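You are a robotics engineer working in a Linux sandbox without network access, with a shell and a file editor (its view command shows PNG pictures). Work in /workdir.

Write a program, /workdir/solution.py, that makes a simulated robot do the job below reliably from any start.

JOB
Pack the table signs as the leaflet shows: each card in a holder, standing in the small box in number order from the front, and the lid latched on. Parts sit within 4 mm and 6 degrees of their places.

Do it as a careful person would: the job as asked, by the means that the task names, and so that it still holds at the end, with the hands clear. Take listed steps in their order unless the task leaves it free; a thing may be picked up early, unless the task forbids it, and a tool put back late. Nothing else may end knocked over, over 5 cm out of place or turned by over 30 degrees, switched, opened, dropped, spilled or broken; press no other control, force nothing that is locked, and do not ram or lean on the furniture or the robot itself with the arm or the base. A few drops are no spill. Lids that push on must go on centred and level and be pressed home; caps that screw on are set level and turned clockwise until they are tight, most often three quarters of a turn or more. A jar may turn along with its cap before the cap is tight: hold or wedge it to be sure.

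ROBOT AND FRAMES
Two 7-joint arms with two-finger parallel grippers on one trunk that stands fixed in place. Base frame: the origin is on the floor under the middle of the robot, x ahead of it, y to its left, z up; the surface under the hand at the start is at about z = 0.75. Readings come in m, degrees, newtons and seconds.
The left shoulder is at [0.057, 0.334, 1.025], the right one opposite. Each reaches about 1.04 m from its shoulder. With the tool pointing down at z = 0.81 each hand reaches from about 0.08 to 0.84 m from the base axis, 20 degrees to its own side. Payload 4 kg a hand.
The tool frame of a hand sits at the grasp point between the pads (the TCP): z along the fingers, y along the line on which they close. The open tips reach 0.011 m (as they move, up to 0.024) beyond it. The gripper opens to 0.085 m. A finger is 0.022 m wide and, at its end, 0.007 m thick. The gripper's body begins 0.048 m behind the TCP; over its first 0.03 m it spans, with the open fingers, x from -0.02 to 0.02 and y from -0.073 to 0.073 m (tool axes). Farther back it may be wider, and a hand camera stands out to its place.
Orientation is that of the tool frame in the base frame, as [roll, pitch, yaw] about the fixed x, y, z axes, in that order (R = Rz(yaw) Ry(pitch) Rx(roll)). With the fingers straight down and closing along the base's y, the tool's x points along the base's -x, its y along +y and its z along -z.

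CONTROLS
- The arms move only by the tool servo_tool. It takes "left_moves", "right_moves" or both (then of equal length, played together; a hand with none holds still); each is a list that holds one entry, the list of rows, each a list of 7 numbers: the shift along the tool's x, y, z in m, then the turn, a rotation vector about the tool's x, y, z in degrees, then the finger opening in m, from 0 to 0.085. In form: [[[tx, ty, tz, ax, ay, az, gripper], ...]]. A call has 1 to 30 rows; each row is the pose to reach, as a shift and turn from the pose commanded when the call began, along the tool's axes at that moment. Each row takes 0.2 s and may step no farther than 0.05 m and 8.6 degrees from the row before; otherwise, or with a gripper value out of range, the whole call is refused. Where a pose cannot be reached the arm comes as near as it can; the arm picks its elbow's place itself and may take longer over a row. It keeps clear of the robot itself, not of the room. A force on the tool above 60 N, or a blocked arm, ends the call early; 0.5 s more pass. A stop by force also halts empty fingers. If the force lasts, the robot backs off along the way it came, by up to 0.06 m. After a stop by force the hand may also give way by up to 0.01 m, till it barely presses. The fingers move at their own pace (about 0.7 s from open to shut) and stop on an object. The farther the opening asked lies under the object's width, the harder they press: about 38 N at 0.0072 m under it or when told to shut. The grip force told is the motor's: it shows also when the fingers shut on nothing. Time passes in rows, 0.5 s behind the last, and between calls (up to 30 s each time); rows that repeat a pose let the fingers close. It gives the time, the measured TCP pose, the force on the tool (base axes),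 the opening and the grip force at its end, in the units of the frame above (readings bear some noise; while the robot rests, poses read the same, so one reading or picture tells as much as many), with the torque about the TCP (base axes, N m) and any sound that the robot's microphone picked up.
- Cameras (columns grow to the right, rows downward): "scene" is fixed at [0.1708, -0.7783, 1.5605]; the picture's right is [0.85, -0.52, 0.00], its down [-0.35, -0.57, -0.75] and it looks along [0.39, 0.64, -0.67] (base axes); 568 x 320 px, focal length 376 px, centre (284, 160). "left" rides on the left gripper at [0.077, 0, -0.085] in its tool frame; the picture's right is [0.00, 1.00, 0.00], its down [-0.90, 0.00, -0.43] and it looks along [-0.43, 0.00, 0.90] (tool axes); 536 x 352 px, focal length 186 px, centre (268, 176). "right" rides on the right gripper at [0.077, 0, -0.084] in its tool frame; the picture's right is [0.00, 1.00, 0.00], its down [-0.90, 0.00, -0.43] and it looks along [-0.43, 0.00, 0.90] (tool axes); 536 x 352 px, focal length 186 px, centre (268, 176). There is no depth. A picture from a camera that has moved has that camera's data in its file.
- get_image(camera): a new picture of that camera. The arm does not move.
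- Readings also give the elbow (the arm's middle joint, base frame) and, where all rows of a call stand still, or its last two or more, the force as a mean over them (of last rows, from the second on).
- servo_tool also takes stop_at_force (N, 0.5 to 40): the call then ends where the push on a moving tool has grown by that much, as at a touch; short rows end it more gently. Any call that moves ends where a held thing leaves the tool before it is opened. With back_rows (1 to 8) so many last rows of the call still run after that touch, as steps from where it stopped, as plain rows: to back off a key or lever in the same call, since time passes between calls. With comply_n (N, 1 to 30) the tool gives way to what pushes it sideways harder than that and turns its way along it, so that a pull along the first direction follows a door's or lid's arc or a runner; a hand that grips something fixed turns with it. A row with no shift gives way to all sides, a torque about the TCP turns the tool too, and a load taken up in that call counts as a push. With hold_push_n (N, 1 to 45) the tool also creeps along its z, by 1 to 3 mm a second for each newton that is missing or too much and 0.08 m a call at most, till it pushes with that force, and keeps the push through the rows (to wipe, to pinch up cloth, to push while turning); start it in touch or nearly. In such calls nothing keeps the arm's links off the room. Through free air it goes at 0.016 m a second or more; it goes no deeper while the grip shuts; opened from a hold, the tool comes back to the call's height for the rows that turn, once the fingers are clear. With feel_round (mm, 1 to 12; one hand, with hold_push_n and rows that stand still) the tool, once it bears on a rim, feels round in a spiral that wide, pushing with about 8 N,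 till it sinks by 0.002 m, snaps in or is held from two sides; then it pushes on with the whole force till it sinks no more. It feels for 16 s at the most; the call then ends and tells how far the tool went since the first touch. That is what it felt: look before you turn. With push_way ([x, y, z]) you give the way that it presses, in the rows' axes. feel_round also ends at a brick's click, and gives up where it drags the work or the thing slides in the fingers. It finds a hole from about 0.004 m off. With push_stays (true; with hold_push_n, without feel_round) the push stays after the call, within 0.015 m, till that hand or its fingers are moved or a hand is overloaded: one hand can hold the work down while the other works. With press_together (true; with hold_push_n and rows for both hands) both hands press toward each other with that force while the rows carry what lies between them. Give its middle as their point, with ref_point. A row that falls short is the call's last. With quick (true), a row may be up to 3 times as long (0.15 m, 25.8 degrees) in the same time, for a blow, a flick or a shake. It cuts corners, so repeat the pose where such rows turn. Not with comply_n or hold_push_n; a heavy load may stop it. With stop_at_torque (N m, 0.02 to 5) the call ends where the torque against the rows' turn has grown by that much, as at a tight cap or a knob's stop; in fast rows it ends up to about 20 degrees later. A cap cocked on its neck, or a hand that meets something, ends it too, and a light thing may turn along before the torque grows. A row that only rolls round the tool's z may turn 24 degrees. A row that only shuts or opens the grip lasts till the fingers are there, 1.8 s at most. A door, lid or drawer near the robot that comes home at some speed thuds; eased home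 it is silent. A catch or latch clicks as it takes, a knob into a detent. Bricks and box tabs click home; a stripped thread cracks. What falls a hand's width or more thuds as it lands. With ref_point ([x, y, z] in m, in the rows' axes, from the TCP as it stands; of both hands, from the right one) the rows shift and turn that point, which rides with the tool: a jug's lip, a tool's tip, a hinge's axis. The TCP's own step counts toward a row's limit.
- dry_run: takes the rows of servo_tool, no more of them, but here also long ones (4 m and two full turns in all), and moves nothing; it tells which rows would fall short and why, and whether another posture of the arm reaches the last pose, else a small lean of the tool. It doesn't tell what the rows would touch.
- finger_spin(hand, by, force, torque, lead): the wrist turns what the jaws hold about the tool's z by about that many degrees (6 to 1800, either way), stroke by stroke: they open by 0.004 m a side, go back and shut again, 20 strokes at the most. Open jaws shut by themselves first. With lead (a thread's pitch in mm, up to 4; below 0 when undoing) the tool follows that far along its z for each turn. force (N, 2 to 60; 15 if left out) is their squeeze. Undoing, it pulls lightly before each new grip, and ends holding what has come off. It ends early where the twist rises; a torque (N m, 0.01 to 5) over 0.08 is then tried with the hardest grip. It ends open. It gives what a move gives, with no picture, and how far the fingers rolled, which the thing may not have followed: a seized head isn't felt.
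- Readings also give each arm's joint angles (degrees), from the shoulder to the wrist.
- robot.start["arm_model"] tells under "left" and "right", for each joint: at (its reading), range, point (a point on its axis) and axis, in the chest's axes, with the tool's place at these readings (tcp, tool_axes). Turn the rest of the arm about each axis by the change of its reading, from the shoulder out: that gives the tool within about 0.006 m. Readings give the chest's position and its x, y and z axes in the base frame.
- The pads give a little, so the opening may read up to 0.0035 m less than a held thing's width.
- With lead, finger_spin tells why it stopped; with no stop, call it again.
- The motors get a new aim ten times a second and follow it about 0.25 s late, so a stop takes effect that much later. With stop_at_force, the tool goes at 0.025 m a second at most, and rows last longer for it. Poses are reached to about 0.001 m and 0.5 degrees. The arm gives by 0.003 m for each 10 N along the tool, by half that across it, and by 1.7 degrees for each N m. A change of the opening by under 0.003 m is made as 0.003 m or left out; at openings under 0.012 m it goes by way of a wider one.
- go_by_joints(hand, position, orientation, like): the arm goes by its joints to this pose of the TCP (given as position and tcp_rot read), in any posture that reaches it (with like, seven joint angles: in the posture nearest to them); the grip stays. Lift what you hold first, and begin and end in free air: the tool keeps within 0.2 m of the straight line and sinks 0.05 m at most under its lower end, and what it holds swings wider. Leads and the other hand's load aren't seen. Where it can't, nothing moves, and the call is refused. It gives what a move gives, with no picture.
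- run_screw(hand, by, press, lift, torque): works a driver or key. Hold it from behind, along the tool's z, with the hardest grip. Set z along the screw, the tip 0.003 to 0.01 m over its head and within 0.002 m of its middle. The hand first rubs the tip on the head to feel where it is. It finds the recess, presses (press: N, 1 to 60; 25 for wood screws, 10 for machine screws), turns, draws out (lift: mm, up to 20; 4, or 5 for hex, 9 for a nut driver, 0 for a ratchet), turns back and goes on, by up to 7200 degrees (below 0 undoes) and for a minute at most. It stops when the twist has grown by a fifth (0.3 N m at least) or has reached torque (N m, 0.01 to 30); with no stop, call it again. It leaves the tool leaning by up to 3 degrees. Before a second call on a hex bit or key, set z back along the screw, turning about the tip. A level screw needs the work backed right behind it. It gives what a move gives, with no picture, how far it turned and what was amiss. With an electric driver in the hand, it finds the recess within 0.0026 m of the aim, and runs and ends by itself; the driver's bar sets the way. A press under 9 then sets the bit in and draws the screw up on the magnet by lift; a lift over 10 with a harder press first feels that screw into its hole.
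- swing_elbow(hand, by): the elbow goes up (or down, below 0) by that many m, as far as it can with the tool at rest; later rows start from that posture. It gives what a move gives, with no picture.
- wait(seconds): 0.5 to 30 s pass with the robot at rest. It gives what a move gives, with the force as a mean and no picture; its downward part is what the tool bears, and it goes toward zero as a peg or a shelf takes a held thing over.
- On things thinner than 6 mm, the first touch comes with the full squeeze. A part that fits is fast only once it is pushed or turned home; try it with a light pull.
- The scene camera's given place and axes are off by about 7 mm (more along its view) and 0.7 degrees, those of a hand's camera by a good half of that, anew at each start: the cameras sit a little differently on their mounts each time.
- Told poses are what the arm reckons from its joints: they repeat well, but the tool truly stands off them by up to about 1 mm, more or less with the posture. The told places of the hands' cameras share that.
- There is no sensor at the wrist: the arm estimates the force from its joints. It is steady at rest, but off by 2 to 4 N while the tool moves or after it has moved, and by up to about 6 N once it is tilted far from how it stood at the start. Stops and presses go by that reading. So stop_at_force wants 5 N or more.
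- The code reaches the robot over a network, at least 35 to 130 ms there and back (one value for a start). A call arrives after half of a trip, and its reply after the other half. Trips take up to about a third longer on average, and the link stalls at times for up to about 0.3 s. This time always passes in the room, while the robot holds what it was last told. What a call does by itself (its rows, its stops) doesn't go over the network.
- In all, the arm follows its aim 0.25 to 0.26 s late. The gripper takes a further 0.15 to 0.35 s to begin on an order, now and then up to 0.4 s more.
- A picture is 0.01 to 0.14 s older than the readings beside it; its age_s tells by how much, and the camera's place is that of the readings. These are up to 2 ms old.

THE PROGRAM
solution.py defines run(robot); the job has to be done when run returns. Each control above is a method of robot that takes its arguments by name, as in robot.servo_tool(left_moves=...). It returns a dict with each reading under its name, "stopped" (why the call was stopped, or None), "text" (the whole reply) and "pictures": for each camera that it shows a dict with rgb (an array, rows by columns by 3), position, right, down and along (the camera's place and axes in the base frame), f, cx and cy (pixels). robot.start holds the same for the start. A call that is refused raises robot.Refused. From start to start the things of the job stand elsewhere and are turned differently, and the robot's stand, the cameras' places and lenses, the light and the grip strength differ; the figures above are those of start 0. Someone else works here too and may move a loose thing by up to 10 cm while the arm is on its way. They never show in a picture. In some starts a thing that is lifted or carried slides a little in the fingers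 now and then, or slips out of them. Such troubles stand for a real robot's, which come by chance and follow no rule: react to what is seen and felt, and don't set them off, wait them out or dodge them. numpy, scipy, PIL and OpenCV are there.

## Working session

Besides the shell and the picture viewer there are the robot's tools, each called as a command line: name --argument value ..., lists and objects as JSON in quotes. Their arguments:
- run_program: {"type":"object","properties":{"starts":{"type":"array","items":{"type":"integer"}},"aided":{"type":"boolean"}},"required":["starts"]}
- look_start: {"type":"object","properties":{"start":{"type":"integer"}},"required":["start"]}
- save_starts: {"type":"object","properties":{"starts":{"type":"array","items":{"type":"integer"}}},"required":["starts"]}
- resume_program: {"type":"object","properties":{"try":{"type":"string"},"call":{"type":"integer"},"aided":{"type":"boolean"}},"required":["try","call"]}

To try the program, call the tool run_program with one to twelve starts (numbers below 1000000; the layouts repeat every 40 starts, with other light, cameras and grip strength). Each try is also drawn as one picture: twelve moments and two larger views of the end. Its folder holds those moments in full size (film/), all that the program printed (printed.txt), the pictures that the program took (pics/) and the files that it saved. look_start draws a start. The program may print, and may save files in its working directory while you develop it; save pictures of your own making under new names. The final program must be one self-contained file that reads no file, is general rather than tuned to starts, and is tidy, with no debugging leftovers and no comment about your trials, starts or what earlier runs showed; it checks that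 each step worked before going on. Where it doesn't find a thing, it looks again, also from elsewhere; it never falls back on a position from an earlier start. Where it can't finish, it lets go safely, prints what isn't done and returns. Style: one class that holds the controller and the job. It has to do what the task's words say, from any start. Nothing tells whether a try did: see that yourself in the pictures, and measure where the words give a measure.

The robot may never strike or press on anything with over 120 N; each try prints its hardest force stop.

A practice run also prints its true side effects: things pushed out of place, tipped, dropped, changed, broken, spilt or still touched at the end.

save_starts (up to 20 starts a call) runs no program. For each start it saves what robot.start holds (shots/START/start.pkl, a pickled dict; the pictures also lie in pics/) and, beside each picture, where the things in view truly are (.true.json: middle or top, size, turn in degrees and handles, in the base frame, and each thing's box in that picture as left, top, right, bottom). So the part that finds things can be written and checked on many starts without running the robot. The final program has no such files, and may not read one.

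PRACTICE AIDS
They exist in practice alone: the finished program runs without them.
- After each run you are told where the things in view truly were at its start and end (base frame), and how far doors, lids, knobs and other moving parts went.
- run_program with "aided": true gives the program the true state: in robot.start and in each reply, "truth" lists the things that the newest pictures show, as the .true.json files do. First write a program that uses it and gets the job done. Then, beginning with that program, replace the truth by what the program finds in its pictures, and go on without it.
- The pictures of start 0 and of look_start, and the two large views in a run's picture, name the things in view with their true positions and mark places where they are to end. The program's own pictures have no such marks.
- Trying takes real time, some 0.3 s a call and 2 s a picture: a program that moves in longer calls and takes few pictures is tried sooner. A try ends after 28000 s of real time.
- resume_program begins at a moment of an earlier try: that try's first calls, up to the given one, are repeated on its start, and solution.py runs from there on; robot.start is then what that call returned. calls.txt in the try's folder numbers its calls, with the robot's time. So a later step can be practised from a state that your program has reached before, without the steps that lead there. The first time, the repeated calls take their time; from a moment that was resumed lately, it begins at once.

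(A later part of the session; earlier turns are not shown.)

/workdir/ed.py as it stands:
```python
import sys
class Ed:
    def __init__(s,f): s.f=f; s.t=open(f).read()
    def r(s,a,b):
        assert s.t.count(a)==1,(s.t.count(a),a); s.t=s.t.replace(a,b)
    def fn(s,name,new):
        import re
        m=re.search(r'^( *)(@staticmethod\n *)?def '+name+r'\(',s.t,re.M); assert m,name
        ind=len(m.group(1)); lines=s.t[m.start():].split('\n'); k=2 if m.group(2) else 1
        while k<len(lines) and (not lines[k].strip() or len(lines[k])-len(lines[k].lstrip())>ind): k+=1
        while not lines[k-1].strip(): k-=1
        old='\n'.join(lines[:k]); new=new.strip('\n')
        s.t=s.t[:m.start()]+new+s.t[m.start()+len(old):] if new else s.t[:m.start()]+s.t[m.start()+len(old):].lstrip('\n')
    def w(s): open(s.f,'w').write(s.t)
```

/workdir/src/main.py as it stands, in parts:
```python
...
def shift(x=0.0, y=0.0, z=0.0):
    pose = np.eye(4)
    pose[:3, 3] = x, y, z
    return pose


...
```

```bash
cd /workdir; sed -n 660,990p src/main.py
```

```text
    def bay_filled(self, colour):
        views = self.inspect("right")
        holder, quality = refine(views, HOLDER, self.bay(colour), (4, 4, 0, 0, 0, 2.5))
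        if quality > 0.27:
            along = offset(holder, self.bay(colour))[0]
            self.slots[colour] = inv(self.box) @ holder @ shift(-along if abs(along) > 2.8 else 0)
        return colour in self.slots

    # Cards

    def mouth(self, hand, colour):
        """The frame of a card whose foot is just at the mouth of its holder."""
        return facing(self.box @ self.slots[colour], yaw_of(self.box) - 90 * SIDE[hand]) @ shift(z=62)

    def reaches_mouth(self, hand, colour, grip):
        return reaches(hand, *(shift(z=z) @ self.mouth(hand, colour) @ grip for z in (-35, 50)))

    def showing(self, hand):
        """Where a hand shows its card, and the pose from which the other hand looks at the card's face."""
        card = shift(np.clip(self.box[0, 3], 540, 620), self.box[1, 3] + 215, 865) @ turn("z", -15 * SIDE[hand])
        return card, card @ shift(0, -135 * SIDE[hand], 50) @ tool(90 * SIDE[hand], 58)

    def see_flat(self, hand, colour, guess):
        self.travel(hand, shift(*guess[:2, 3], 900) @ tool(-45 * SIDE[hand], 20))
        views = [self.look(hand)]
        rough, _ = search(views, CARD_FLAT, shift(*guess[:2, 3], TABLE), (80, 80), 180, colour)[0]
        flat, quality = refine(views, CARD_FLAT, rough, (3, 60, 0, 0, 0, 2), colour, samples=3000)
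        require(quality > 0.5, f"the {colour} card is not where it was seen")
        return flat

    def rub(self, hand, opening, poses):
        """Presses the fingertips on a flat card at the first pose and takes it along through the others."""
        self.park(OTHER[hand])
        self.travel(hand, shift(z=35) @ poses[0], opening)
        self.move(hand, shift(z=-10) @ poses[0], step=5, stop_at_force=6)
        rise = self.aim[hand][2, 3] - poses[0][2, 3]
        require(rise < 8, f"something is in the way of the {hand} hand")
        down = (-self.aim[hand][2, :3]).tolist()
        self.play({hand: [self.aim[hand]] * 3}, pressing=True, hold_push_n=10, push_way=down)
        self.aim[hand] = self.pose(hand)
        rise = self.aim[hand][2, 3] - poses[0][2, 3]
        self.move(hand, *(shift(z=rise) @ pose for pose in poses[1:]), step=15, pressing=True, hold_push_n=10,
                  push_way=down)
        self.aim[hand] = self.pose(hand)
        self.move(hand, shift(z=25) @ self.aim[hand], step=15)

    def drag_card(self, flat, goal, beyond=0):
        """Slides a flat card to goal's place, pressing on it so far beyond its middle."""
        blocks, plans = self.obstacles(), []
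        for hand, heading, lean in product(SIDE, (-90, -45, 0), (0, 20, 35)):
            press = tool(heading * SIDE[hand], lean) @ shift(z=-TIP)
            ends = [shift(place[0, 3] + beyond, place[1, 3], TABLE + 2 + lean / 6) @ press for place in (flat, goal)]
            if reaches(hand, *ends):
                room = min(clearance(gripper_balls(0), end, blocks) for end in ends)
                plans.append((max(0, 15 - room) + 0.1 * lean, hand, ends))
        require(plans, "no hand can get at the flat card")
        _, hand, ends = min(plans, key=lambda plan: plan[0])
        self.rub(hand, 0, ends)
        return hand

    def turn_card(self, flat, twist):
        """A flat card turns with two fingertips only while it slides, so they go round in small circles."""
        hand = min(SIDE, key=lambda hand: abs(norm(stretch(hand, flat @ tool())) - 500))
        press = facing(flat, -20 * SIDE[hand] - twist / 2) @ shift(z=12.5) @ tool()
        laps = np.ceil(abs(twist) / 22)
        self.rub(hand, OPEN, [shift(18 * np.cos(2 * np.pi * laps * share) - 18, 18 * np.sin(2 * np.pi * laps * share))
                              @ press @ turn("z", -twist * share) for share in np.linspace(0, 1, int(8 * laps) + 1)])
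        return hand

    @staticmethod
    def edge_grip(card):
        """The tool round the near end of a flat card's header, rolled up so that the hand clears the table."""
        return card @ shift(-48, 0, 59) @ turn("x", -30 * card[2, 1]) @ pinch(-10, 0)

    def plan_edge(self, flat):
        """The hand, and where a flat card has to lie for it with one end over the table's edge."""
        blocks, plans = self.obstacles() + [(self.edge @ shift(300, 0, -50), (300, 900, 50))], []
        for hand, y, skew in product(SIDE, range(-90, 91, 15), range(-15, 16, 5)):
            goal = self.edge @ shift(15, self.lane()[1, 3] + y) @ turn("z", skew - 90 * SIDE[hand])
            around = self.edge_grip(facing(goal @ LYING, 0))
            if reaches(hand, around, around @ shift(z=-45)):
                room = min(clearance(gripper_balls(34), around @ shift(z=-back), blocks) for back in (0, 45))
                twist = abs(offset(goal, flat)[5])
                plans.append((30 * max(0, 10 - room) + 0.3 * abs(y) + abs(skew) + 0.5 * twist, hand, goal))
        require(plans, "no hand can get at the table's edge")
        return min(plans, key=lambda plan: plan[0])[1:]

    def take_flat_card(self, colour, flat):
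        """Slides a fallen card part way over the table's edge and takes it there by its faces."""
        taker, goal = self.plan_edge(flat)
        hand = "left" if flat[1, 3] > 0 else "right"
        self.park(OTHER[hand])
        for _ in range(10):
            flat = self.see_flat(hand, colour, flat)
            twist = offset(goal, flat)[5]
            if abs(twist) > 12 and apart(flat, self.lane()) > 35:
                hand, flat = self.drag_card(flat, self.lane()), self.lane()
            elif abs(twist) > 12:
                hand = self.turn_card(flat, np.clip(1.15 * twist, -66, 66))
            elif apart(flat, goal) > 15 or abs(flat[0, 3] - goal[0, 3]) > 4:
                hand, flat = self.drag_card(flat, goal, 35), goal
            else:
                break
        else:
            raise RuntimeError(f"the {colour} card does not get to the table's edge")
        self.park(OTHER[taker])
        card = facing(flat @ LYING, 0)
        around = self.edge_grip(card)
        self.travel(taker, around @ shift(z=-45), opening=34)
        self.approach(taker, around)
        self.fingers(taker, 0)
        self.move(taker, shift(z=50) @ around, step=10)
        self.grasp(taker, self.pose(taker) @ inv(pinch(48, 0, -48)), 1.6)

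    def take_card(self, colour):
        flat, quality = search(self.overview, CARD_FLAT, shift(620, 100, TABLE), (330, 400), 180, colour)[0]
        if quality > 0.45:
            self.cards.pop(colour, None)
            return self.take_flat_card(colour, flat)
        require(colour in self.cards, f"the {colour} card is not to be seen")
        guess = self.cards[colour]
        grips = [pinch(47, lean, -0.75 * lean) for lean in (10, 20, 30, 40)]
        grips = [grip for grip in grips if reaches("left", guess @ grip, guess @ grip @ shift(z=-40))]
        require(grips, f"the {colour} card is out of reach")
        grip = next((grip for grip in grips if self.reaches_mouth("left", colour, grip)), grips[-1])
        self.travel("left", guess @ grip @ shift(z=-70))
        card = locate([self.look("left")], CARD_TOP, guess, 0.25, colour + " card", colour, (3, 3, 0, 0, 0, 1.5))
        require(apart(card, guess) < 14, f"the {colour} card has been moved")
        self.fingers("left", 14)
        self.move("left", card @ grip @ shift(z=-45))
        again, quality = refine([self.look("left")], CARD_TOP, card, (25, 6, 0, 0, 0, 3), colour)
        require(quality > 0.25 and apart(again, card) < 5, f"the {colour} card has been moved")
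        self.approach("left", card @ grip)
        self.grasp("left", card, 1.6)
        self.carry("left", card @ shift(z=25), card @ shift(z=110), step=20)

    def measure_card(self, hand, colour):
        """The other hand looks at how the card sits in the fingers."""
        card, witness = self.showing(hand)
        self.travel(hand, card @ inv(self.held[hand]))
        self.travel(OTHER[hand], self.carried(hand) @ inv(card) @ witness)
        view = self.look(OTHER[hand])
        guess = self.carried(hand)
        seen, quality = refine([view], CARD_FACE, guess, (14, 4, 16, 0, 12, 0), colour, samples=4000)
        require(quality > 0.45, f"the {colour} card is not to be seen in the hand")
        self.held[hand] = self.held[hand] @ nudges([offset(seen, guess) * (1, 0, 1, 0, 1, 0)])[0]

    def hand_over(self):
        """The right hand takes the card from the left."""
        self.park("right")
        card = shift(520, self.box[1, 3] + 215, 865) @ turn("z", -90)
        self.carry("left", card)
        grip = card @ turn("z", 180) @ pinch(50, 38, -30)
        self.travel("right", grip @ shift(z=-60), opening=20)
        self.approach("right", grip)
        self.grasp("right", self.carried("left") @ turn("z", 180), 1.6)
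        self.release("left", 20, 70)
        self.park("left")

    def insert_card(self, colour):
        if not self.held:
            self.park("right")
            self.take_card(colour)
        hand = next(iter(self.held))
        self.measure_card(hand, colour)
        if hand == "left" and not self.reaches_mouth(hand, colour, inv(self.held[hand])):
            self.hand_over()
            hand = "right"
            self.measure_card(hand, colour)
        self.park(OTHER[hand])
        self.carry(hand, shift(z=50) @ self.mouth(hand, colour))
        self.find_box([self.look(hand)])
        self.carry(hand, shift(z=44) @ self.mouth(hand, colour), shift(z=14) @ self.mouth(hand, colour), step=15)
        self.find_box([self.look(hand)])
        mouth = self.mouth(hand, colour)
        if self.carry(hand, shift(z=10) @ mouth, shift(z=-35) @ mouth, step=4, stop_at_force=6):
            self.release(hand, 14, 50)
        else:
            print(f"The {colour} card met the edge of its holder.")
            self.carry(hand, shift(z=50) @ mouth, step=15)

    def card_seated(self, colour):
        views = self.inspect(min(SIDE, key=lambda hand: apart(self.aim[hand], self.box)))
        seat = self.box @ self.slots[colour] @ shift(z=4)
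        card, quality = refine(views, CARD_TOP, seat, (6, 4, 20, 0, 8, 2), colour)
        return quality > 0.35 and offset(card, seat)[2] < 6

    # Lid and latches

    def beside(self, hand, y, z):
        """The shut fingers on their side of the box, pointing in and down, with their tips at y and z."""
        return self.box @ shift(0, y * SIDE[hand], z) @ tool(-90 * SIDE[hand], 50) @ shift(-11, 0, -TIP)

    @staticmethod
    def under_latch(angle, radius):
        """Where fingertips (y, z) carry a latch that stands open by angle."""
        angle = np.radians(angle + 8.3)
        return 102.1 + radius * np.sin(angle), 69.5 + radius * np.cos(angle)

    def see_latch(self, hand):
        self.travel(hand, self.beside(hand, 185, 115), opening=0)
        view = self.look(hand)
        box = locate([view], BOX, self.box, 0.3, "box", fine=(3, 3, 0, 0, 0, 1.5))
        require(apart(box, self.box) < 10, "the box has been moved")
        return latch_angle(view, self.box, hand)

    def latch_raised(self, hand):
        self.inspect(hand)
        return self.see_latch(hand) < 100

    def raise_latch(self, hand):
        """Swings a hanging latch up, so that a push from the side can shut it later."""
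        start = self.beside(hand, *self.under_latch(158, 28))
        self.move(hand, shift(z=-8) @ start @ shift(z=-45), shift(z=-8) @ start, step=12, stop_at_force=12)
        arc = [self.beside(hand, *self.under_latch(angle, np.interp(angle, (110, 145), (29.5, 28))))
               for angle in range(158, 70, -4)]
        self.play({hand: [shift(z=-4) @ start] + arc}, pressing=True)
        self.move(hand, shift(z=-4) @ arc[-1] @ shift(z=-12), self.beside(hand, 185, 115), step=12)

    def lid_seat(self):
        return self.box @ shift(z=81) @ turn("z", 90)

    def take_lid(self):
        guess, quality = search(self.overview, LID, shift(600, -380, TABLE), (250, 300), 90)[0]
        require(quality > 0.45, "the lid is not to be seen")
        guess = facing(guess, 30)
        lean = next((lean for lean in (0, 8, 16) if reaches("right", shift(z=45) @ self.lid_seat() @ pinch(11, lean))), 24)
        grip = pinch(11 + lean / 6, lean)
        self.travel("right", shift(z=110) @ guess @ grip)
        lid = locate([self.look("right")], LID, guess, 0.5, "lid")
        require(apart(lid, guess) < 15, "the lid has been moved")
        self.fingers("right", 40)
        self.approach("right", shift(z=45) @ lid @ grip, lid @ grip, step=15)
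        self.grasp("right", lid, 15.6)
        aside = shift(-30, -25) @ lid
        self.carry("right", shift(z=12) @ lid, shift(z=25) @ aside, shift(z=135) @ aside, step=20)
        self.carry("right", shift(*aside[:2, 3], TABLE + 135) @ turn("z", yaw_of(self.lid_seat())))

    def put_lid_on(self):
        self.park("left")
        if not self.held:
            self.take_lid()
        self.carry("right", shift(z=45) @ self.lid_seat())
        view, guess = self.look("right"), self.carried("right")
        self.find_box([view])
        lid, quality = refine([view], LID, guess, (12, 2, 12, 0, 8, 1), samples=4000)
        require(quality > 0.45, "the lid is not to be seen in the hand")
        slid = offset(lid, guess) * (1, 0, 1, 0, 1, 0)
        self.held["right"] = self.held["right"] @ nudges([slid * (np.abs(slid) > (5, 0, 2, 0, 2, 0))])[0]
        self.carry("right", shift(z=35) @ self.lid_seat())
        self.seat("right", self.lid_seat())
        self.release("right", 40, 45)

    def lid_seated(self):
        views = self.inspect("right")
        lid, quality = refine(views, LID, self.lid_seat(), (8, 8, 10, 5, 5, 3), samples=6000)
        return quality > 0.45 and (np.abs(offset(lid, self.lid_seat())) < (3.5, 3.5, 6, 2.5, 2.5, 2)).all()

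    def latches_shut(self):
        require(self.lid_seated(), "the lid does not sit on the box")
        return max(self.see_latch(hand) for hand in ("right", "left")) < 10

    def shut_latches(self):
        """Both hands push at once, so that the box stays where it is."""
        def both(points):
            return self.play({hand: [self.beside(hand, *point) for point in points] for hand in SIDE}, pressing=True)

        both([(170, 90), (155, 72), (140, 60), (130, 54), (130, 54)])
        both([self.under_latch(angle, 29.5) for angle in range(105, 40, -5)]
             + [(122, 88.5), (120, 90), (118, 91.5), (116, 92.5)])
        rest = {hand: self.force(hand) for hand in SIDE}
        self.clicks = 0
        for y in range(114, 80, -2):
            if not both([(y + 1, 94), (y, 94)]) or self.clicks >= 2:
                break
            if max(norm(self.force(hand) - rest[hand]) for hand in SIDE) > 46:
                break
        self.play({hand: [shift(*self.box[:2, 1] * SIDE[hand] * back) @ self.aim[hand] for back in range(4, 41, 4)]
                   for hand in SIDE}, pressing=True)

    # The job

    def persist(self, done, act, *what):
        """Acts until the check passes; a new attempt begins with a new look over the table."""
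        lost = not self.overview
        for _ in range(ATTEMPTS):
            try:
                if lost:
                    self.survey()
                if not self.held and done(*what):
                    return True
                act(*what)
                if not self.held and done(*what):
                    return True
                lost = not self.held
            except (RuntimeError, self.robot.Refused) as trouble:
                print(f"Trouble: {trouble}.")
                lost = True
        return False

    def steps(self):
        for colour in ("blue", "red", "yellow", "green"):
            yield f"the holder for the {colour} card is not in its bay", self.bay_filled, self.fill_bay, colour
        for colour in BAYS:
            yield f"the {colour} card is not in its holder", self.card_seated, self.insert_card, colour
        for hand in SIDE:
            yield f"the {hand} latch is not raised", self.latch_raised, self.raise_latch, hand
        yield "the lid is not on", self.lid_seated, self.put_lid_on
        yield "the lid is not latched", self.latches_shut, self.shut_latches

    def run(self):
        for hand in SIDE:
            self.home(hand)
        for missing, *step in self.steps():
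            if not self.persist(*step):
                print(f"Not done: {missing}, nor is what comes after that.")
                break
        else:
            print("The signs are packed and the lid is latched.")
        for hand in SIDE:
            self.park(hand)


def run(robot):
    Packer(robot).run()
```

```bash
cd /workdir; cat src/dev.py; cat mk.sh; cat rs.py; cat p/h.py; cat src/x6.py; ls runs | tail -40
```

```text
# ---- development only
import pickle, sys
np.set_printoptions(precision=1, suppress=True, linewidth=170)
LOG = open("log.txt", "w", buffering=1)
JOINTS = open("joints.txt", "w", buffering=1)
def caller(skip=("look", "note", "play", "move", "carry", "travel", "fingers", "<listcomp>", "<genexpr>", "locate", "inspect", "find_box", "refine", "logged", "settle", "missed", "both", "rise")):
    f = sys._getframe(2)
    while f.f_code.co_name in skip: f = f.f_back
    return f.f_code.co_name
def as_frame(t): return shift(t["centre"][0] * 1000, t["centre"][1] * 1000, t["foot_top_z"][0] * 1000) @ turn("z", t["yaw"])
plain_refine = refine
def logged(views, model, pose, spread, kind="pale", **kw):
    fit, q = plain_refine(views, model, pose, spread, kind, **kw)
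    if sys._getframe(1).f_code.co_name in ("search", "calibrate") or tuple(spread[:2]) == (25, 25): return fit, q
    name = next((k for k, v in globals().items() if v is model and k.isupper()), "?")
    key = {"BOX": "small clear", "LID": "lid with", "HOLDER": "holder"}.get(name, kind + " table")
    ts = [t for t in getattr(views[-1], "truth", None) or [] if key in t["name"]]
    s = f"{getattr(views[-1], 'number', 0):3d} {caller():13s} {name:9s} {kind:6s} q {q:.2f} step {offset(fit, pose)}"
    if ts:
        mid = fit @ shift(z={"BOX": 47, "LID": 19, "HOLDER": 31}.get(name, 35))
        t = min(ts, key=lambda t: norm(np.multiply(t["centre"], 1000) - mid[:3, 3]))
        s += f" err {mid[:3, :3].T @ (mid[:3, 3] - np.multiply(t['centre'], 1000))} yaw {(yaw_of(fit) - t['yaw'] + 45) % 90 - 45:.1f} tilt {t['tilt']}"
    print(s, file=LOG)
    return fit, q
refine = logged
plain_latch = latch_angle
def latch_angle(view, box, hand):
    a = plain_latch(view, box, hand)
    print(f"{view.number:3d} latch {hand} {a} true", [t.get("now") for t in view.truth or [] if hand + " latch" in t["name"]], file=LOG)
    return a
class Dev(Packer):
    def __init__(self, robot):
        self.count = self.calls = 0
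        if "RESUME" in globals():
            global calibrate
            calibrate = lambda hand: np.array(RESUME["mount"][hand])
            robot.start["pictures"] = {h: {"rgb": h} for h in SIDE}
            super().__init__(robot)
            self.calls = RESUME["call"]
            self.box = np.array(RESUME["box"])
            self.slots = {k: np.array(v) for k, v in RESUME["slots"].items()}
            self.held = {k: np.array(v) for k, v in RESUME["held"].items() if 0.6 < self.gap(k) < 17}
            self.opening = {h: 0 if h in self.held else min(OPEN, max(0, self.gap(h))) for h in SIDE}
            return
        super().__init__(robot)
        for hand in SIDE: cv2.imwrite(f"v_000_{hand}.png", robot.start["pictures"][hand]["rgb"][..., ::-1])
    def note(self, reply):
        self.calls += 1
        print(self.calls, caller(), *[np.round(reply[h + "_joint angles"]).astype(int) for h in SIDE if h + "_joint angles" in reply], file=JOINTS)
        heard = [l for l in reply["text"].split("\n") if l.startswith("heard")]
        if heard or reply.get("stopped"): print(f"    call {self.calls} t {reply['time_s']} {caller()} {heard} {(reply.get('stopped') or '')[:70]}", file=LOG)
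        if any("thud" in l for l in heard): print("  thud", caller(), "call", self.calls)
        return super().note(reply)
    def settle(self, hand, goal, stopped, pressing):
        try: super().settle(hand, goal, stopped, pressing)
        finally: self.missed(hand, goal, stopped, pressing)
    def missed(self, hand, goal, stopped, pressing):
        miss = offset(self.pose(hand), goal)
        if not (stopped or pressing) and norm(miss[:3]) > 3: print("  MISS", caller(), hand, miss, attitude(goal), np.round(self.state[hand + "_joint angles"]), "call", self.calls)
    def set_down(self, hand, place):
        height = super().set_down(hand, place)
        print("    set down", offset(self.pose(hand) @ self.held[hand], place), file=LOG)
        if height > 7: print("  high touch", caller(), round(height, 1), "call", self.calls)
        return height
    def look(self, hand):
        view = super().look(hand)
        self.count += 1
        tag = caller()
        view.truth, view.number = self.state.get("truth"), self.count
        cv2.imwrite(f"v_{self.count:03d}_{tag}.png", view.rgb[..., ::-1].astype(np.uint8))
        pickle.dump(dict(hand=hand, tag=tag, call=self.calls, truth=view.truth, mount=self.mount[hand], box=self.box, slots=dict(self.slots), poses={h: self.pose(h) for h in SIDE}, gaps={h: self.gap(h) for h in SIDE}, held=dict(self.held)), open(f"v_{self.count:03d}_{tag}.pkl", "wb"))
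        return view
    def survey(self):
        print(f"SURVEY call {self.calls} t {self.state['time_s']} picture {self.count + 1}", file=LOG)
        if self.calls > 5: print(f"  (call {self.calls}, picture {self.count})")
        super().survey()
    def see_flat(self, hand, colour, guess):
        flat = super().see_flat(hand, colour, guess)
        print("  flat", hand, flat[:2, 3], round(yaw_of(flat)), "call", self.calls, "picture", self.count)
        return flat
    def plan_edge(self, flat):
        hand, goal = super().plan_edge(flat)
        print("  edge", self.edge[0, 3].round(), "lane", self.lane()[:2, 3], hand, goal[:2, 3], round(yaw_of(goal)))
        return hand, goal
def run(robot):
    d = globals().get('X', Dev)(robot)
    try: d.run()
    except KeyboardInterrupt: pass
    print("t", d.state["time_s"], "calls", d.calls, "pictures", d.count)
cd /workdir; cat src/main.py src/dev.py $@ > solution.py; (cd /tmp; python -c "import sys; sys.path.insert(0,'/workdir'); import solution") && echo built; date
"""rs.py RUN CALL: writes src/r.py with what the program knew at that call."""
import sys, glob, pickle
run, call = sys.argv[1], int(sys.argv[2])
ds = [pickle.load(open(f, 'rb')) for f in sorted(glob.glob(f'runs/{run}/v_*.pkl'))]
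mount = {d['hand']: d['mount'].round(6).tolist() for d in ds}
d = ([d for d in ds if d['call'] <= call] or ds[:1])[-1]
L = lambda m: {k: v.round(6).tolist() for k, v in m.items()}
open('src/r.py', 'w').write(f"\nRESUME = dict(call={call}, mount={mount}, box={None if d['box'] is None else d['box'].round(6).tolist()}, slots={L(d['slots'])}, held={L(d['held'])})\n")
print(d['tag'], d['call'], list(d['slots']), list(d['held']))
import sys,glob,pickle,os
sys.path.insert(0,'/workdir/src')
import data
from data import plane,grid,tile,as_frame,true,true_box
from main import *
import main
np.set_printoptions(precision=1,suppress=True,linewidth=170)
def files(tag,runs): return sorted(glob.glob(f'/workdir/runs/{runs}*/v_*_{tag}.pkl'))
def V(f):
    if not f.endswith('pkl'):
        r,n=f.split(':'); f=glob.glob(f'/workdir/runs/{r}/v_{int(n):03d}_*.pkl')[0]
    d=pickle.load(open(f,'rb')); rgb=cv2.imread(f[:-3]+'png')[...,::-1].copy()
    if 'mount' not in d: d['mount']=data.cal(os.path.dirname(f),d['hand'])
    h=d['hand']; v=view_of(rgb,d['poses'][h]@d['mount'],finger_mask(d['mount'],d['gaps'][h],rgb.shape[:2]))
    d['rgb']=rgb; d['cam']=v.camera; d['name']='/'.join(f.split('/')[-2:])[:-4]; v.d=d; return v
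def pairs(tag,runs):
    fs=files(tag,runs); out=[]; k=0
    while k<len(fs)-1:
        a,b=fs[k],fs[k+1]
        if os.path.dirname(a)==os.path.dirname(b) and int(os.path.basename(b)[2:5])==int(os.path.basename(a)[2:5])+1: out.append((a,b)); k+=2
        else: k+=1
    return out
def truths(vs,name):
    out=[]
    for v in vs:
        for t in v.d['truth']:
            if name in t['name'] and t not in out: out.append(t)
    return out
def draw(view,model,pose,im=None,s=2,kind='pale'):
    if im is None: im=cv2.resize(view.d['rgb'][...,::-1],None,fx=s,fy=s,interpolation=cv2.INTER_CUBIC)
    r,w=responses(view,model,pose[None],kind,0.8)
    q=((model[:,0]@pose.T)[:,:3]-view.camera[:3,3])@view.camera[:3,:3]; uv=CENTRE+FOCAL*q[:,:2]/q[:,2:]
    for (u,v),a,b in zip(uv,r[0],w[0]):
        if b>0.3: cv2.circle(im,(int(((u+.5)*s-.5)*8),int(((v+.5)*s-.5)*8)),8,(0,255,0) if a>0.4 else (0,255,255) if a>0 else (0,0,255),-1,shift=3)
    return im
class X(Dev):
    dropped = ()
    def steps(self): return list(super().steps())[:4]
    def enter_bay(self, hand, colour):
        grip = inv(self.held[hand])
        if colour in self.dropped or not self.reaches_bay(hand, colour, grip): return super().enter_bay(hand, colour)
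        self.dropped += (colour,)
        over = shift(z=120) @ self.bay_entry(colour) @ grip
        way = self.path(hand, [shift(z=945 - self.aim[hand][2, 3]) @ self.aim[hand], over, shift(z=-60) @ over], 10)
        rng = np.random.default_rng(int(self.box[0, 3] * 10) + len(self.dropped))
        k = rng.integers(6, len(way))
        self.move(hand, *way[:k + 1:3], way[k])
        at = (inv(self.box) @ self.carried(hand))[:3, 3]
        self.release(hand, 14, 5)
        self.travel(hand, self.box @ shift(-20, 80, 260) @ tool(30, 25))
        self.look(hand)
        ts = [t for t in self.state["truth"] if "holder" in t["name"]]
        print("DROP", colour, at, "call", self.calls, [((inv(self.box) @ np.r_[np.multiply(t["centre"], 1000), 1])[:3].round().tolist(), t["tilt"], round((t["yaw"] - yaw_of(self.box)) % 180 - 90)) for t in ts if t["tilt"] > 2 or abs(t["centre"][2] - .783) > .004])
        raise RuntimeError("dropped")
ATTEMPTS = 4
028_start50
029_start0
030_start44
031_start44
032_start44
033_start44
034_start0
034_start40
035_start81
035_start82
035_start83
035_start84
035_start85
035_start86
035_start87
035_start88
035_start89
035_start90
035_start91
035_start94
036_start82
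037_start81
038_start82
039_start81
039_start82
039_start83
039_start86
039_start89
039_start94
040_start87
041_start87
042_start87
043_start87
044_start87
045_start1
045_start2
045_start3
045_start4
045_start5
045_start6
```

```bash
cd /workdir; python - <<'E'
from ed import Ed
e=Ed('src/main.py')
e.r("shift(z=10) @ mouth, shift(z=-35) @ mouth, step=4","shift(z=10) @ mouth, shift(z=-39) @ mouth, step=4")
e.w()
E
sh mk.sh
```

```text
built
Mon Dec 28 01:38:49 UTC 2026
```

run_program --starts '[100,101,102,103,104,105,106,107,108,109,110,111]' --aided true

```text
start 100: the program ran to its end; ended at 526 s after 292 calls; force stops 0; side effects: none; picture: runs/046_start100/film.png
truly, at the start (base frame, m): small clear box middle [0.668, -0.177, 0.797], turned -89.0 degrees; lid with the black handle middle [0.654, -0.496, 0.769], turned -128.0 degrees; acrylic sign holder middle [0.551, 0.102, 0.781], turned 115.0 degrees; red table card middle [0.746, 0.23, 0.791], turned -7.0 degrees; acrylic sign holder middle [0.646, 0.052, 0.781], turned -95.0 degrees; yellow table card middle [0.738, 0.17, 0.791], turned -7.0 degrees; acrylic sign holder middle [0.721, 0.033, 0.781], turned -98.0 degrees; green table card middle [0.75, 0.259, 0.791], turned -7.0 degrees; acrylic sign holder middle [0.916, -0.062, 0.781], turned -86.0 degrees; blue table card middle [0.742, 0.196, 0.791], turned -7.0 degrees; right latch of the small box middle [0.669, -0.291, 0.81], turned to 158.0 degrees (shut 0.0, open 158.0); left latch of the small box middle [0.666, -0.064, 0.81], turned to 158.0 degrees (shut 0.0, open 158.0); brown kit box left side middle [0.567, 0.613, 0.751], turned to 0.0 degrees (shut 90.0, open 0.0); brown kit box left front ear middle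 [0.567, 0.491, 0.751], turned to -0.0 degrees (shut 90.0, open 0.0)
truly, at the end (base frame, m): small clear box middle [0.669, -0.18, 0.797], turned -90.0 degrees; lid with the black handle middle [0.67, -0.18, 0.85], turned -89.0 degrees; acrylic sign holder middle [0.648, -0.181, 0.785], turned 90.0 degrees; red table card middle [0.608, -0.181, 0.793], turned -90.0 degrees; acrylic sign holder middle [0.73, -0.179, 0.785], turned -89.0 degrees; yellow table card middle [0.649, -0.181, 0.793], turned -90.0 degrees; acrylic sign holder middle [0.608, -0.18, 0.785], turned -90.0 degrees; green table card middle [0.69, -0.182, 0.793], turned -90.0 degrees; acrylic sign holder middle [0.689, -0.181, 0.785], turned -90.0 degrees; blue table card middle [0.73, -0.18, 0.793], turned -89.0 degrees; marker pack middle [0.615, 0.335, 0.759], turned -3.0 degrees; right latch of the small box middle [0.669, -0.287, 0.84], turned to -0.0 degrees (shut 0.0, open 158.0); brown kit box front wall middle [0.69, 0.49, 0.751], turned to -0.0 degrees (shut 90.0, open 0.0); brown kit box wall top middle [0.69, 0.46, 0.751], turned to -0.0 degrees (shut 90.0, open 0.0); brown kit box inner wall middle [0.69, 0.431, 0.751], turned to -0.0 degrees (shut 90.0, open 0.0); red timer middle [0.765, 0.335, 0.759], turned -95.0 degrees
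truly, parts that move: right latch of the small box turns from 0 (shut) to 158 (open) degrees: 158 at the start, -0 to 158 on the way, -0 at the end; left latch of the small box turns from 0 (shut) to 158 (open) degrees: 158 at the start, -0 to 158 on the way, 0 at the end; brown kit box left side turns from 90 (shut) to 0 (open) degrees: 0 at the start, 0 to 0 on the way, 0 at the end; brown kit box left front ear turns from 90 (shut) to 0 (open) degrees: -0 at the start, -0 to -0 on the way, -0 at the end; brown kit box inner wall turns from 90 (shut) to 0 (open) degrees: -0 at the start, -0 to -0 on the way, -0 at the end; brown kit box wall top turns from 90 (shut) to 0 (open) degrees: -0 at the start, -0 to -0 on the way, -0 at the end; brown kit box front wall turns from 90 (shut) to 0 (open) degrees: -0 at the start, -0 to -0 on the way, -0 at the end
The signs are packed and the lid is latched.
t 526.0 calls 292 pictures 79

start 101: the program ran to its end; ended at 704 s after 394 calls; force stops 0; side effects: none; picture: runs/046_start101/film.png
truly, at the start (base frame, m): small clear box middle [0.66, -0.203, 0.797], turned -97.0 degrees; lid with the black handle middle [0.651, -0.478, 0.769], turned -9.0 degrees; acrylic sign holder middle [0.546, 0.025, 0.781], turned -86.0 degrees; red table card middle [0.756, 0.229, 0.791], turned -22.0 degrees; acrylic sign holder middle [0.622, 0.032, 0.781], turned 99.0 degrees; yellow table card middle [0.734, 0.174, 0.791], turned -22.0 degrees; acrylic sign holder middle [0.713, 0.032, 0.781], turned -100.0 degrees; green table card middle [0.767, 0.257, 0.791], turned -22.0 degrees; acrylic sign holder middle [0.833, 0.032, 0.781], turned -70.0 degrees; blue table card middle [0.743, 0.198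, 0.791], turned -22.0 degrees; marker pack middle [0.615, 0.335, 0.759], turned -3.0 degrees; card rack middle [0.75, 0.214, 0.76], turned -22.0 degrees; left latch of the small box middle [0.674, -0.09, 0.81], turned to 158.0 degrees (shut 0.0, open 158.0); right latch of the small box middle [0.646, -0.316, 0.81], turned to 158.0 degrees (shut 0.0, open 158.0); red timer middle [0.765, 0.335, 0.759], turned -95.0 degrees; brown kit box inner wall middle [0.69, 0.431, 0.751], turned to -0.0 degrees (shut 90.0, open 0.0)
truly, at the end (base frame, m): small clear box middle [0.659, -0.201, 0.797], turned -96.0 degrees; lid with the black handle middle [0.659, -0.201, 0.85], turned 83.0 degrees; acrylic sign holder middle [0.639, -0.199, 0.785], turned -97.0 degrees; red table card middle [0.598, -0.193, 0.793], turned -97.0 degrees; acrylic sign holder middle [0.72, -0.207, 0.785], turned 84.0 degrees; yellow table card middle [0.639, -0.198, 0.793], turned -97.0 degrees; acrylic sign holder middle [0.598, -0.194, 0.785], turned -97.0 degrees; green table card middle [0.68, -0.202, 0.793], turned 84.0 degrees; acrylic sign holder middle [0.68, -0.203, 0.785], turned -96.0 degrees; blue table card middle [0.72, -0.208, 0.793], turned -96.0 degrees; brown kit box left front ear middle [0.567, 0.491, 0.751], turned to -0.0 degrees (shut 90.0, open 0.0); brown kit box left side middle [0.567, 0.613, 0.751], turned to 0.0 degrees (shut 90.0, open 0.0); right latch of the small box middle [0.647, -0.308, 0.84], turned to 0.0 degrees (shut 0.0, open 158.0); marker pack middle [0.615, 0.335, 0.759], turned -3.0 degrees; brown kit box front wall middle [0.69, 0.49, 0.751], turned to -0.0 degrees (shut 90.0, open 0.0); brown kit box inner wall middle [0.69, 0.431, 0.751], turned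 to -0.0 degrees (shut 90.0, open 0.0)
truly, parts that move: left latch of the small box turns from 0 (shut) to 158 (open) degrees: 158 at the start, -0 to 158 on the way, 0 at the end; right latch of the small box turns from 0 (shut) to 158 (open) degrees: 158 at the start, -0 to 158 on the way, 0 at the end; brown kit box inner wall turns from 90 (shut) to 0 (open) degrees: -0 at the start, -0 to -0 on the way, -0 at the end; brown kit box left front ear turns from 90 (shut) to 0 (open) degrees: -0 at the start, -0 to -0 on the way, -0 at the end; brown kit box left side turns from 90 (shut) to 0 (open) degrees: 0 at the start, 0 to 0 on the way, 0 at the end; brown kit box wall top turns from 90 (shut) to 0 (open) degrees: -0 at the start, -0 to -0 on the way, -0 at the end; brown kit box front wall turns from 90 (shut) to 0 (open) degrees: -0 at the start, -0 to -0 on the way, -0 at the end; brown kit box right front ear turns from 90 (shut) to 0 (open) degrees: -0 at the start, -0 to -0 on the way, -0 at the end
  (call 94, picture 25)
Trouble: the left hand lost what it held.
  (call 185, picture 52)
  edge 501.0 lane [660.6  37.5] right [515.6  37.5] 80
  flat left [678.4 131.9] 70 call 201 picture 59
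  MISS rub left [-0.   4.3  7.6 -1.2 -0.3  0.2] [555.9  37.4 800.2   0.8   0.  -89.8] [ 21.  52. -19.  76.  19.  55.  46.] call 208
  flat left [532.5  42.8] 70 call 211 picture 60
  MISS rub left [ 0.5  4.9  6.2 -0.7 -0.2  0.2] [555.2  38.4 799.1   0.6  -0.2 -89.8] [ 20.  52. -19.  77.  19.  54.  46.] call 218
  flat left [583.5 -29.4] 70 call 221 picture 61
  MISS rub right [ 1.  -3.8  6.8  0.6  0.  -0.2] [554.2  35.9 799.9  -0.6   0.   89.8] [ 21.  60. -35.  66.  34.  64.  33.] call 228
  flat right [522.3  32.7] 71 call 231 picture 62
  MISS rub left [-2.5  2.3  5.3 -0.6 -0.3 -0.1] [553.3  35.2 800.3   0.4  -0.5 -90. ] [ 21.  52. -18.  77.  17.  54.  47.] call 238
  flat left [518.9  36. ] 71 call 241 picture 63
The signs are packed and the lid is latched.
t 703.5 calls 394 pictures 100

start 102: the program ran to its end; ended at 800 s after 428 calls; force stops 1, the hardest at 60 N; side effects: none; picture: runs/046_start102/film.png
truly, at the start (base frame, m): small clear box middle [0.699, -0.247, 0.797], turned -91.0 degrees; lid with the black handle middle [0.662, -0.536, 0.769], turned 20.0 degrees; acrylic sign holder middle [0.551, 0.027, 0.781], turned -98.0 degrees; red table card middle [0.727, 0.172, 0.791], turned -20.0 degrees; acrylic sign holder middle [0.651, -0.04, 0.781], turned 94.0 degrees; yellow table card middle [0.707, 0.116, 0.791], turned -20.0 degrees; acrylic sign holder middle [0.728, -0.038, 0.781], turned 90.0 degrees; green table card middle [0.737, 0.2, 0.791], turned -20.0 degrees; acrylic sign holder middle [0.884, -0.118, 0.781], turned -95.0 degrees; blue table card middle [0.716, 0.14, 0.791], turned -20.0 degrees; right latch of the small box middle [0.696, -0.361, 0.81], turned to 158.0 degrees (shut 0.0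, open 158.0); left latch of the small box middle [0.702, -0.134, 0.81], turned to 158.0 degrees (shut 0.0, open 158.0); marker pack middle [0.615, 0.285, 0.759], turned -3.0 degrees
truly, at the end (base frame, m): small clear box middle [0.695, -0.246, 0.797], turned -95.0 degrees; lid with the black handle middle [0.695, -0.248, 0.85], turned 85.0 degrees; acrylic sign holder middle [0.634, -0.239, 0.785], turned -96.0 degrees; red table card middle [0.634, -0.238, 0.793], turned -96.0 degrees; acrylic sign holder middle [0.756, -0.251, 0.785], turned 85.0 degrees; yellow table card middle [0.674, -0.242, 0.793], turned -96.0 degrees; acrylic sign holder middle [0.674, -0.243, 0.785], turned 84.0 degrees; green table card middle [0.715, -0.246, 0.793], turned -95.0 degrees; acrylic sign holder middle [0.715, -0.247, 0.785], turned -95.0 degrees; blue table card middle [0.755, -0.25, 0.793], turned 85.0 degrees; brown kit box left front ear middle [0.567, 0.441, 0.751], turned to -0.0 degrees (shut 90.0, open 0.0); brown kit box left side middle [0.567, 0.563, 0.751], turned to 0.0 degrees (shut 90.0, open 0.0); right latch of the small box middle [0.685, -0.353, 0.84], turned to 0.0 degrees (shut 0.0, open 158.0); brown kit box front wall middle [0.69, 0.44, 0.751], turned to -0.0 degrees (shut 90.0, open 0.0); brown kit box middle [0.69, 0.563, 0.751], turned 0.0 degrees; marker pack middle [0.615, 0.285, 0.759], turned -3.0 degrees
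truly, parts that move: right latch of the small box turns from 0 (shut) to 158 (open) degrees: 158 at the start, -0 to 158 on the way, 0 at the end; left latch of the small box turns from 0 (shut) to 158 (open) degrees: 158 at the start, -0 to 158 on the way, -0 at the end; brown kit box left front ear turns from 90 (shut) to 0 (open) degrees: -0 at the start, -0 to -0 on the way, -0 at the end; brown kit box left side turns from 90 (shut) to 0 (open) degrees: 0 at the start, 0 to 0 on the way, 0 at the end; brown kit box inner wall turns from 90 (shut) to 0 (open) degrees: -0 at the start, -0 to -0 on the way, -0 at the end; brown kit box wall top turns from 90 (shut) to 0 (open) degrees: -0 at the start, -0 to -0 on the way, -0 at the end; brown kit box front wall turns from 90 (shut) to 0 (open) degrees: -0 at the start, -0 to -0 on the way, -0 at the end; brown kit box left back ear turns from 90 (shut) to 0 (open) degrees: 0 at the start, 0 to 0 on the way, 0 at the end
Trouble: the holder has been moved.
  (call 39, picture 13)
  thud measure_card call 220
Trouble: the right hand lost what it held.
  (call 220, picture 59)
  edge 499.0 lane [659.1  -6.3] left [514.1  -6.3] -90
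  flat left [613.1   9.3] -76 call 236 picture 66
  MISS rub left [-0.8 -0.7  7.3  0.1 -0.1 -0. ] [658.4  -7.7 800.   -0.1   0.  -90.3] [ 17.  73. -48.  39.  46.  80.  45.] call 243
  flat left [655.2  -6.1] -76 call 246 picture 67
  MISS rub right [ 1.5 -1.6  7.3 -0.1  0.   0.1] [656.3  -7.7 785.6   0.3   0.1  87.9] [ 22.  67. -20.  44.  19.  71.  51.] call 253
  flat right [653.9  -6.9] -89 call 256 picture 68
  MISS rub left [-0.8  5.4  8.8 -1.1 -0.1  0. ] [554.6  -6.2 800.    0.7  -0.2 -89.9] [ 13.  62. -47.  70.  45.  66.  28.] call 264
  flat left [523.7 -14.6] 91 call 267 picture 69
  MISS rub left [-1.3 -0.7  6.8 -0.3 -0.4 -0. ] [658.9  -7.2 800.2  -0.   -0.2 -90. ] [ 18.  72. -44.  38.  43.  80.  46.] call 274
  flat left [649.3   1.5] -88 call 277 picture 70
  MISS rub left [-0.8  4.3  7.6 -0.9 -0.2  0.1] [552.9  -6.3 800.    0.8  -0.1 -90.1] [ 15.  60. -43.  71.  41.  64.  30.] call 283
  flat left [523.   -5.7] -88 call 286 picture 71
  MISS rub left [ 0.3  4.2  6.8 -0.7 -0.2  0.1] [553.1  -5.8 800.2   0.5  -0.1 -89.9] [ 15.  60. -42.  70.  41.  64.  30.] call 293
  flat left [515.7  -5.4] -88 call 296 picture 72
Trouble: stopped in row 5 (left hand): the arm was blocked (hand on the other arm); the commanded pose is now the measured one.
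  (call 313, picture 73)
  MISS survey right [ 4.2  6.4 -2.9  2.   0.2  0.8] [ 505. -350. 1060.   -0.  -22.   -0.] [-17.   5. -12. 103.  -4.  51.   7.] call 317
The signs are packed and the lid is latched.
t 800.2 calls 428 pictures 106

start 103: the program ran to its end; ended at 554 s after 320 calls; force stops 0; side effects: none; picture: runs/046_start103/film.png
truly, at the start (base frame, m): small clear box middle [0.568, -0.044, 0.797], turned -89.0 degrees; lid with the black handle middle [0.594, -0.287, 0.769], turned -94.0 degrees; acrylic sign holder middle [0.473, 0.172, 0.781], turned -87.0 degrees; red table card middle [0.634, 0.391, 0.791], turned 8.0 degrees; acrylic sign holder middle [0.549, 0.173, 0.781], turned -91.0 degrees; yellow table card middle [0.643, 0.331, 0.791], turned 8.0 degrees; acrylic sign holder middle [0.612, 0.197, 0.781], turned -90.0 degrees; green table card middle [0.63, 0.42, 0.791], turned 8.0 degrees; acrylic sign holder middle [0.702, 0.194, 0.781], turned -59.0 degrees; blue table card middle [0.639, 0.357, 0.791], turned 8.0 degrees; right latch of the small box middle [0.569, -0.157, 0.81], turned to 158.0 degrees (shut 0.0, open 158.0); left latch of the small box middle [0.566, 0.07, 0.81], turned to 158.0 degrees (shut 0.0, open 158.0); card rack middle [0.636, 0.374, 0.76], turned 8.0 degrees; marker pack middle [0.515, 0.485, 0.759], turned -3.0 degrees; red timer middle [0.665, 0.485, 0.759], turned -95.0 degrees; table sign leaflet middle [0.801, -0.182, 0.895], turned -92.0 degrees
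truly, at the end (base frame, m): small clear box middle [0.565, -0.046, 0.797], turned -89.0 degrees; lid with the black handle middle [0.566, -0.047, 0.85], turned -89.0 degrees; acrylic sign holder middle [0.544, -0.046, 0.785], turned -89.0 degrees; red table card middle [0.504, -0.049, 0.793], turned -88.0 degrees; acrylic sign holder middle [0.626, -0.044, 0.785], turned -89.0 degrees; yellow table card middle [0.544, -0.047, 0.793], turned -89.0 degrees; acrylic sign holder middle [0.504, -0.048, 0.785], turned -88.0 degrees; green table card middle [0.585, -0.046, 0.793], turned -88.0 degrees; acrylic sign holder middle [0.585, -0.045, 0.785], turned -88.0 degrees; blue table card middle [0.626, -0.044, 0.793], turned -89.0 degrees; marker pack middle [0.515, 0.485, 0.759], turned -3.0 degrees; brown kit box left front ear middle [0.467, 0.641, 0.751], turned to -0.0 degrees (shut 90.0, open 0.0); brown kit box inner wall middle [0.59, 0.581, 0.751], turned to -0.0 degrees (shut 90.0, open 0.0); brown kit box wall top middle [0.59, 0.61, 0.751], turned to -0.0 degrees (shut 90.0, open 0.0); brown kit box front wall middle [0.59, 0.64, 0.751], turned to -0.0 degrees (shut 90.0, open 0.0); card rack middle [0.634, 0.39, 0.76], turned 9.0 degrees
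truly, parts that move: right latch of the small box turns from 0 (shut) to 158 (open) degrees: 158 at the start, -0 to 158 on the way, 0 at the end; left latch of the small box turns from 0 (shut) to 158 (open) degrees: 158 at the start, -0 to 158 on the way, 0 at the end; brown kit box left front ear turns from 90 (shut) to 0 (open) degrees: -0 at the start, -0 to -0 on the way, -0 at the end; brown kit box inner wall turns from 90 (shut) to 0 (open) degrees: -0 at the start, -0 to -0 on the way, -0 at the end; brown kit box wall top turns from 90 (shut) to 0 (open) degrees: -0 at the start, -0 to -0 on the way, -0 at the end; brown kit box front wall turns from 90 (shut) to 0 (open) degrees: -0 at the start, -0 to -0 on the way, -0 at the end
  (call 93, picture 25)
Trouble: the blue card has been moved.
  (call 201, picture 58)
The signs are packed and the lid is latched.
t 553.8 calls 320 pictures 93

start 104: the program ran to its end; ended at 480 s after 290 calls; force stops 0; side effects: none; picture: runs/046_start104/film.png
truly, at the start (base frame, m): small clear box middle [0.662, -0.168, 0.797], turned -88.0 degrees; lid with the black handle middle [0.674, -0.471, 0.769], turned 37.0 degrees; acrylic sign holder middle [0.557, 0.044, 0.781], turned -74.0 degrees; red table card middle [0.681, 0.223, 0.791], turned -11.0 degrees; acrylic sign holder middle [0.645, 0.044, 0.781], turned -81.0 degrees; yellow table card middle [0.67, 0.164, 0.791], turned -11.0 degrees; acrylic sign holder middle [0.727, 0.045, 0.781], turned -87.0 degrees; green table card middle [0.687, 0.253, 0.791], turned -11.0 degrees; acrylic sign holder middle [0.812, 0.036, 0.781], turned -85.0 degrees; blue table card middle [0.675, 0.19, 0.791], turned -11.0 degrees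; marker pack middle [0.615, 0.335, 0.759], turned -3.0 degrees; card rack middle [0.678, 0.206, 0.76], turned -11.0 degrees; left latch of the small box middle [0.658, -0.054, 0.81], turned to 158.0 degrees (shut 0.0, open 158.0); right latch of the small box middle [0.666, -0.281, 0.81], turned to 158.0 degrees (shut 0.0, open 158.0); red timer middle [0.765, 0.335, 0.759], turned -95.0 degrees; brown kit box left front ear middle [0.567, 0.491, 0.751], turned to -0.0 degrees (shut 90.0, open 0.0)
truly, at the end (base frame, m): small clear box middle [0.663, -0.17, 0.797], turned -87.0 degrees; lid with the black handle middle [0.664, -0.17, 0.85], turned 93.0 degrees; acrylic sign holder middle [0.642, -0.17, 0.785], turned -87.0 degrees; red table card middle [0.602, -0.172, 0.793], turned -87.0 degrees; acrylic sign holder middle [0.724, -0.167, 0.785], turned -87.0 degrees; yellow table card middle [0.643, -0.17, 0.793], turned -87.0 degrees; acrylic sign holder middle [0.602, -0.173, 0.785], turned -87.0 degrees; green table card middle [0.682, -0.168, 0.793], turned -87.0 degrees; acrylic sign holder middle [0.682, -0.168, 0.785], turned -87.0 degrees; blue table card middle [0.723, -0.168, 0.793], turned -87.0 degrees; right latch of the small box middle [0.668, -0.277, 0.84], turned to 0.0 degrees (shut 0.0, open 158.0); brown kit box front wall middle [0.69, 0.49, 0.751], turned to -0.0 degrees (shut 90.0, open 0.0); brown kit box middle [0.69, 0.613, 0.751], turned 0.0 degrees; brown kit box back wall middle [0.69, 0.736, 0.751], turned to -0.0 degrees (shut 90.0, open 0.0)
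truly, parts that move: left latch of the small box turns from 0 (shut) to 158 (open) degrees: 158 at the start, -0 to 158 on the way, 0 at the end; right latch of the small box turns from 0 (shut) to 158 (open) degrees: 158 at the start, -0 to 158 on the way, 0 at the end; brown kit box left front ear turns from 90 (shut) to 0 (open) degrees: -0 at the start, -0 to -0 on the way, -0 at the end; brown kit box left side turns from 90 (shut) to 0 (open) degrees: 0 at the start, 0 to 0 on the way, 0 at the end; brown kit box inner wall turns from 90 (shut) to 0 (open) degrees: -0 at the start, -0 to -0 on the way, -0 at the end; brown kit box wall top turns from 90 (shut) to 0 (open) degrees: -0 at the start, -0 to -0 on the way, -0 at the end; brown kit box front wall turns from 90 (shut) to 0 (open) degrees: -0 at the start, -0 to -0 on the way, -0 at the end; brown kit box back wall turns from 90 (shut) to 0 (open) degrees: -0 at the start, -0 to -0 on the way, -0 at the end
The red card met the edge of its holder.
The signs are packed and the lid is latched.
t 480.5 calls 290 pictures 79

start 105: the program ran to its end; ended at 487 s after 293 calls; force stops 1, the hardest at 60 N; side effects: none; picture: runs/046_start105/film.png
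truly, at the start (base frame, m): small clear box middle [0.599, -0.182, 0.797], turned -78.0 degrees; lid with the black handle middle [0.615, -0.458, 0.769], turned -105.0 degrees; acrylic sign holder middle [0.516, 0.044, 0.781], turned -86.0 degrees; red table card middle [0.559, 0.223, 0.791], turned 0.0 degrees; acrylic sign holder middle [0.596, 0.048, 0.781], turned -92.0 degrees; yellow table card middle [0.559, 0.163, 0.791], turned 0.0 degrees; acrylic sign holder middle [0.676, 0.059, 0.781], turned -90.0 degrees; green table card middle [0.559, 0.253, 0.791], turned 0.0 degrees; acrylic sign holder middle [0.791, -0.02, 0.781], turned -82.0 degrees; blue table card middle [0.559, 0.189, 0.791], turned 0.0 degrees; right latch of the small box middle [0.621, -0.293, 0.81], turned to 158.0 degrees (shut 0.0, open 158.0); card rack middle [0.559, 0.206, 0.76], turned 0.0 degrees; left latch of the small box middle [0.576, -0.071, 0.81], turned to 158.0 degrees (shut 0.0, open 158.0); marker pack middle [0.565, 0.335, 0.759], turned -3.0 degrees; red timer middle [0.715, 0.335, 0.759], turned -95.0 degrees; brown kit box inner wall middle [0.64, 0.431, 0.751], turned to -0.0 degrees (shut 90.0, open 0.0)
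truly, at the end (base frame, m): small clear box middle [0.601, -0.178, 0.797], turned -79.0 degrees; lid with the black handle middle [0.601, -0.179, 0.85], turned -78.0 degrees; acrylic sign holder middle [0.58, -0.182, 0.785], turned -78.0 degrees; red table card middle [0.54, -0.19, 0.793], turned -78.0 degrees; acrylic sign holder middle [0.661, -0.166, 0.785], turned -78.0 degrees; yellow table card middle [0.58, -0.182, 0.793], turned -78.0 degrees; acrylic sign holder middle [0.54, -0.191, 0.785], turned -78.0 degrees; green table card middle [0.62, -0.172, 0.793], turned -78.0 degrees; acrylic sign holder middle [0.62, -0.173, 0.785], turned -78.0 degrees; blue table card middle [0.66, -0.165, 0.793], turned -78.0 degrees; brown kit box left front ear middle [0.517, 0.491, 0.751], turned to -0.0 degrees (shut 90.0, open 0.0); brown kit box left side middle [0.517, 0.613, 0.751], turned to 0.0 degrees (shut 90.0, open 0.0); marker pack middle [0.565, 0.335, 0.759], turned -3.0 degrees; right latch of the small box middle [0.622, -0.284, 0.84], turned to 0.0 degrees (shut 0.0, open 158.0); brown kit box front wall middle [0.64, 0.49, 0.751], turned to -0.0 degrees (shut 90.0, open 0.0); brown kit box wall top middle [0.64, 0.46, 0.751], turned to -0.0 degrees (shut 90.0, open 0.0)
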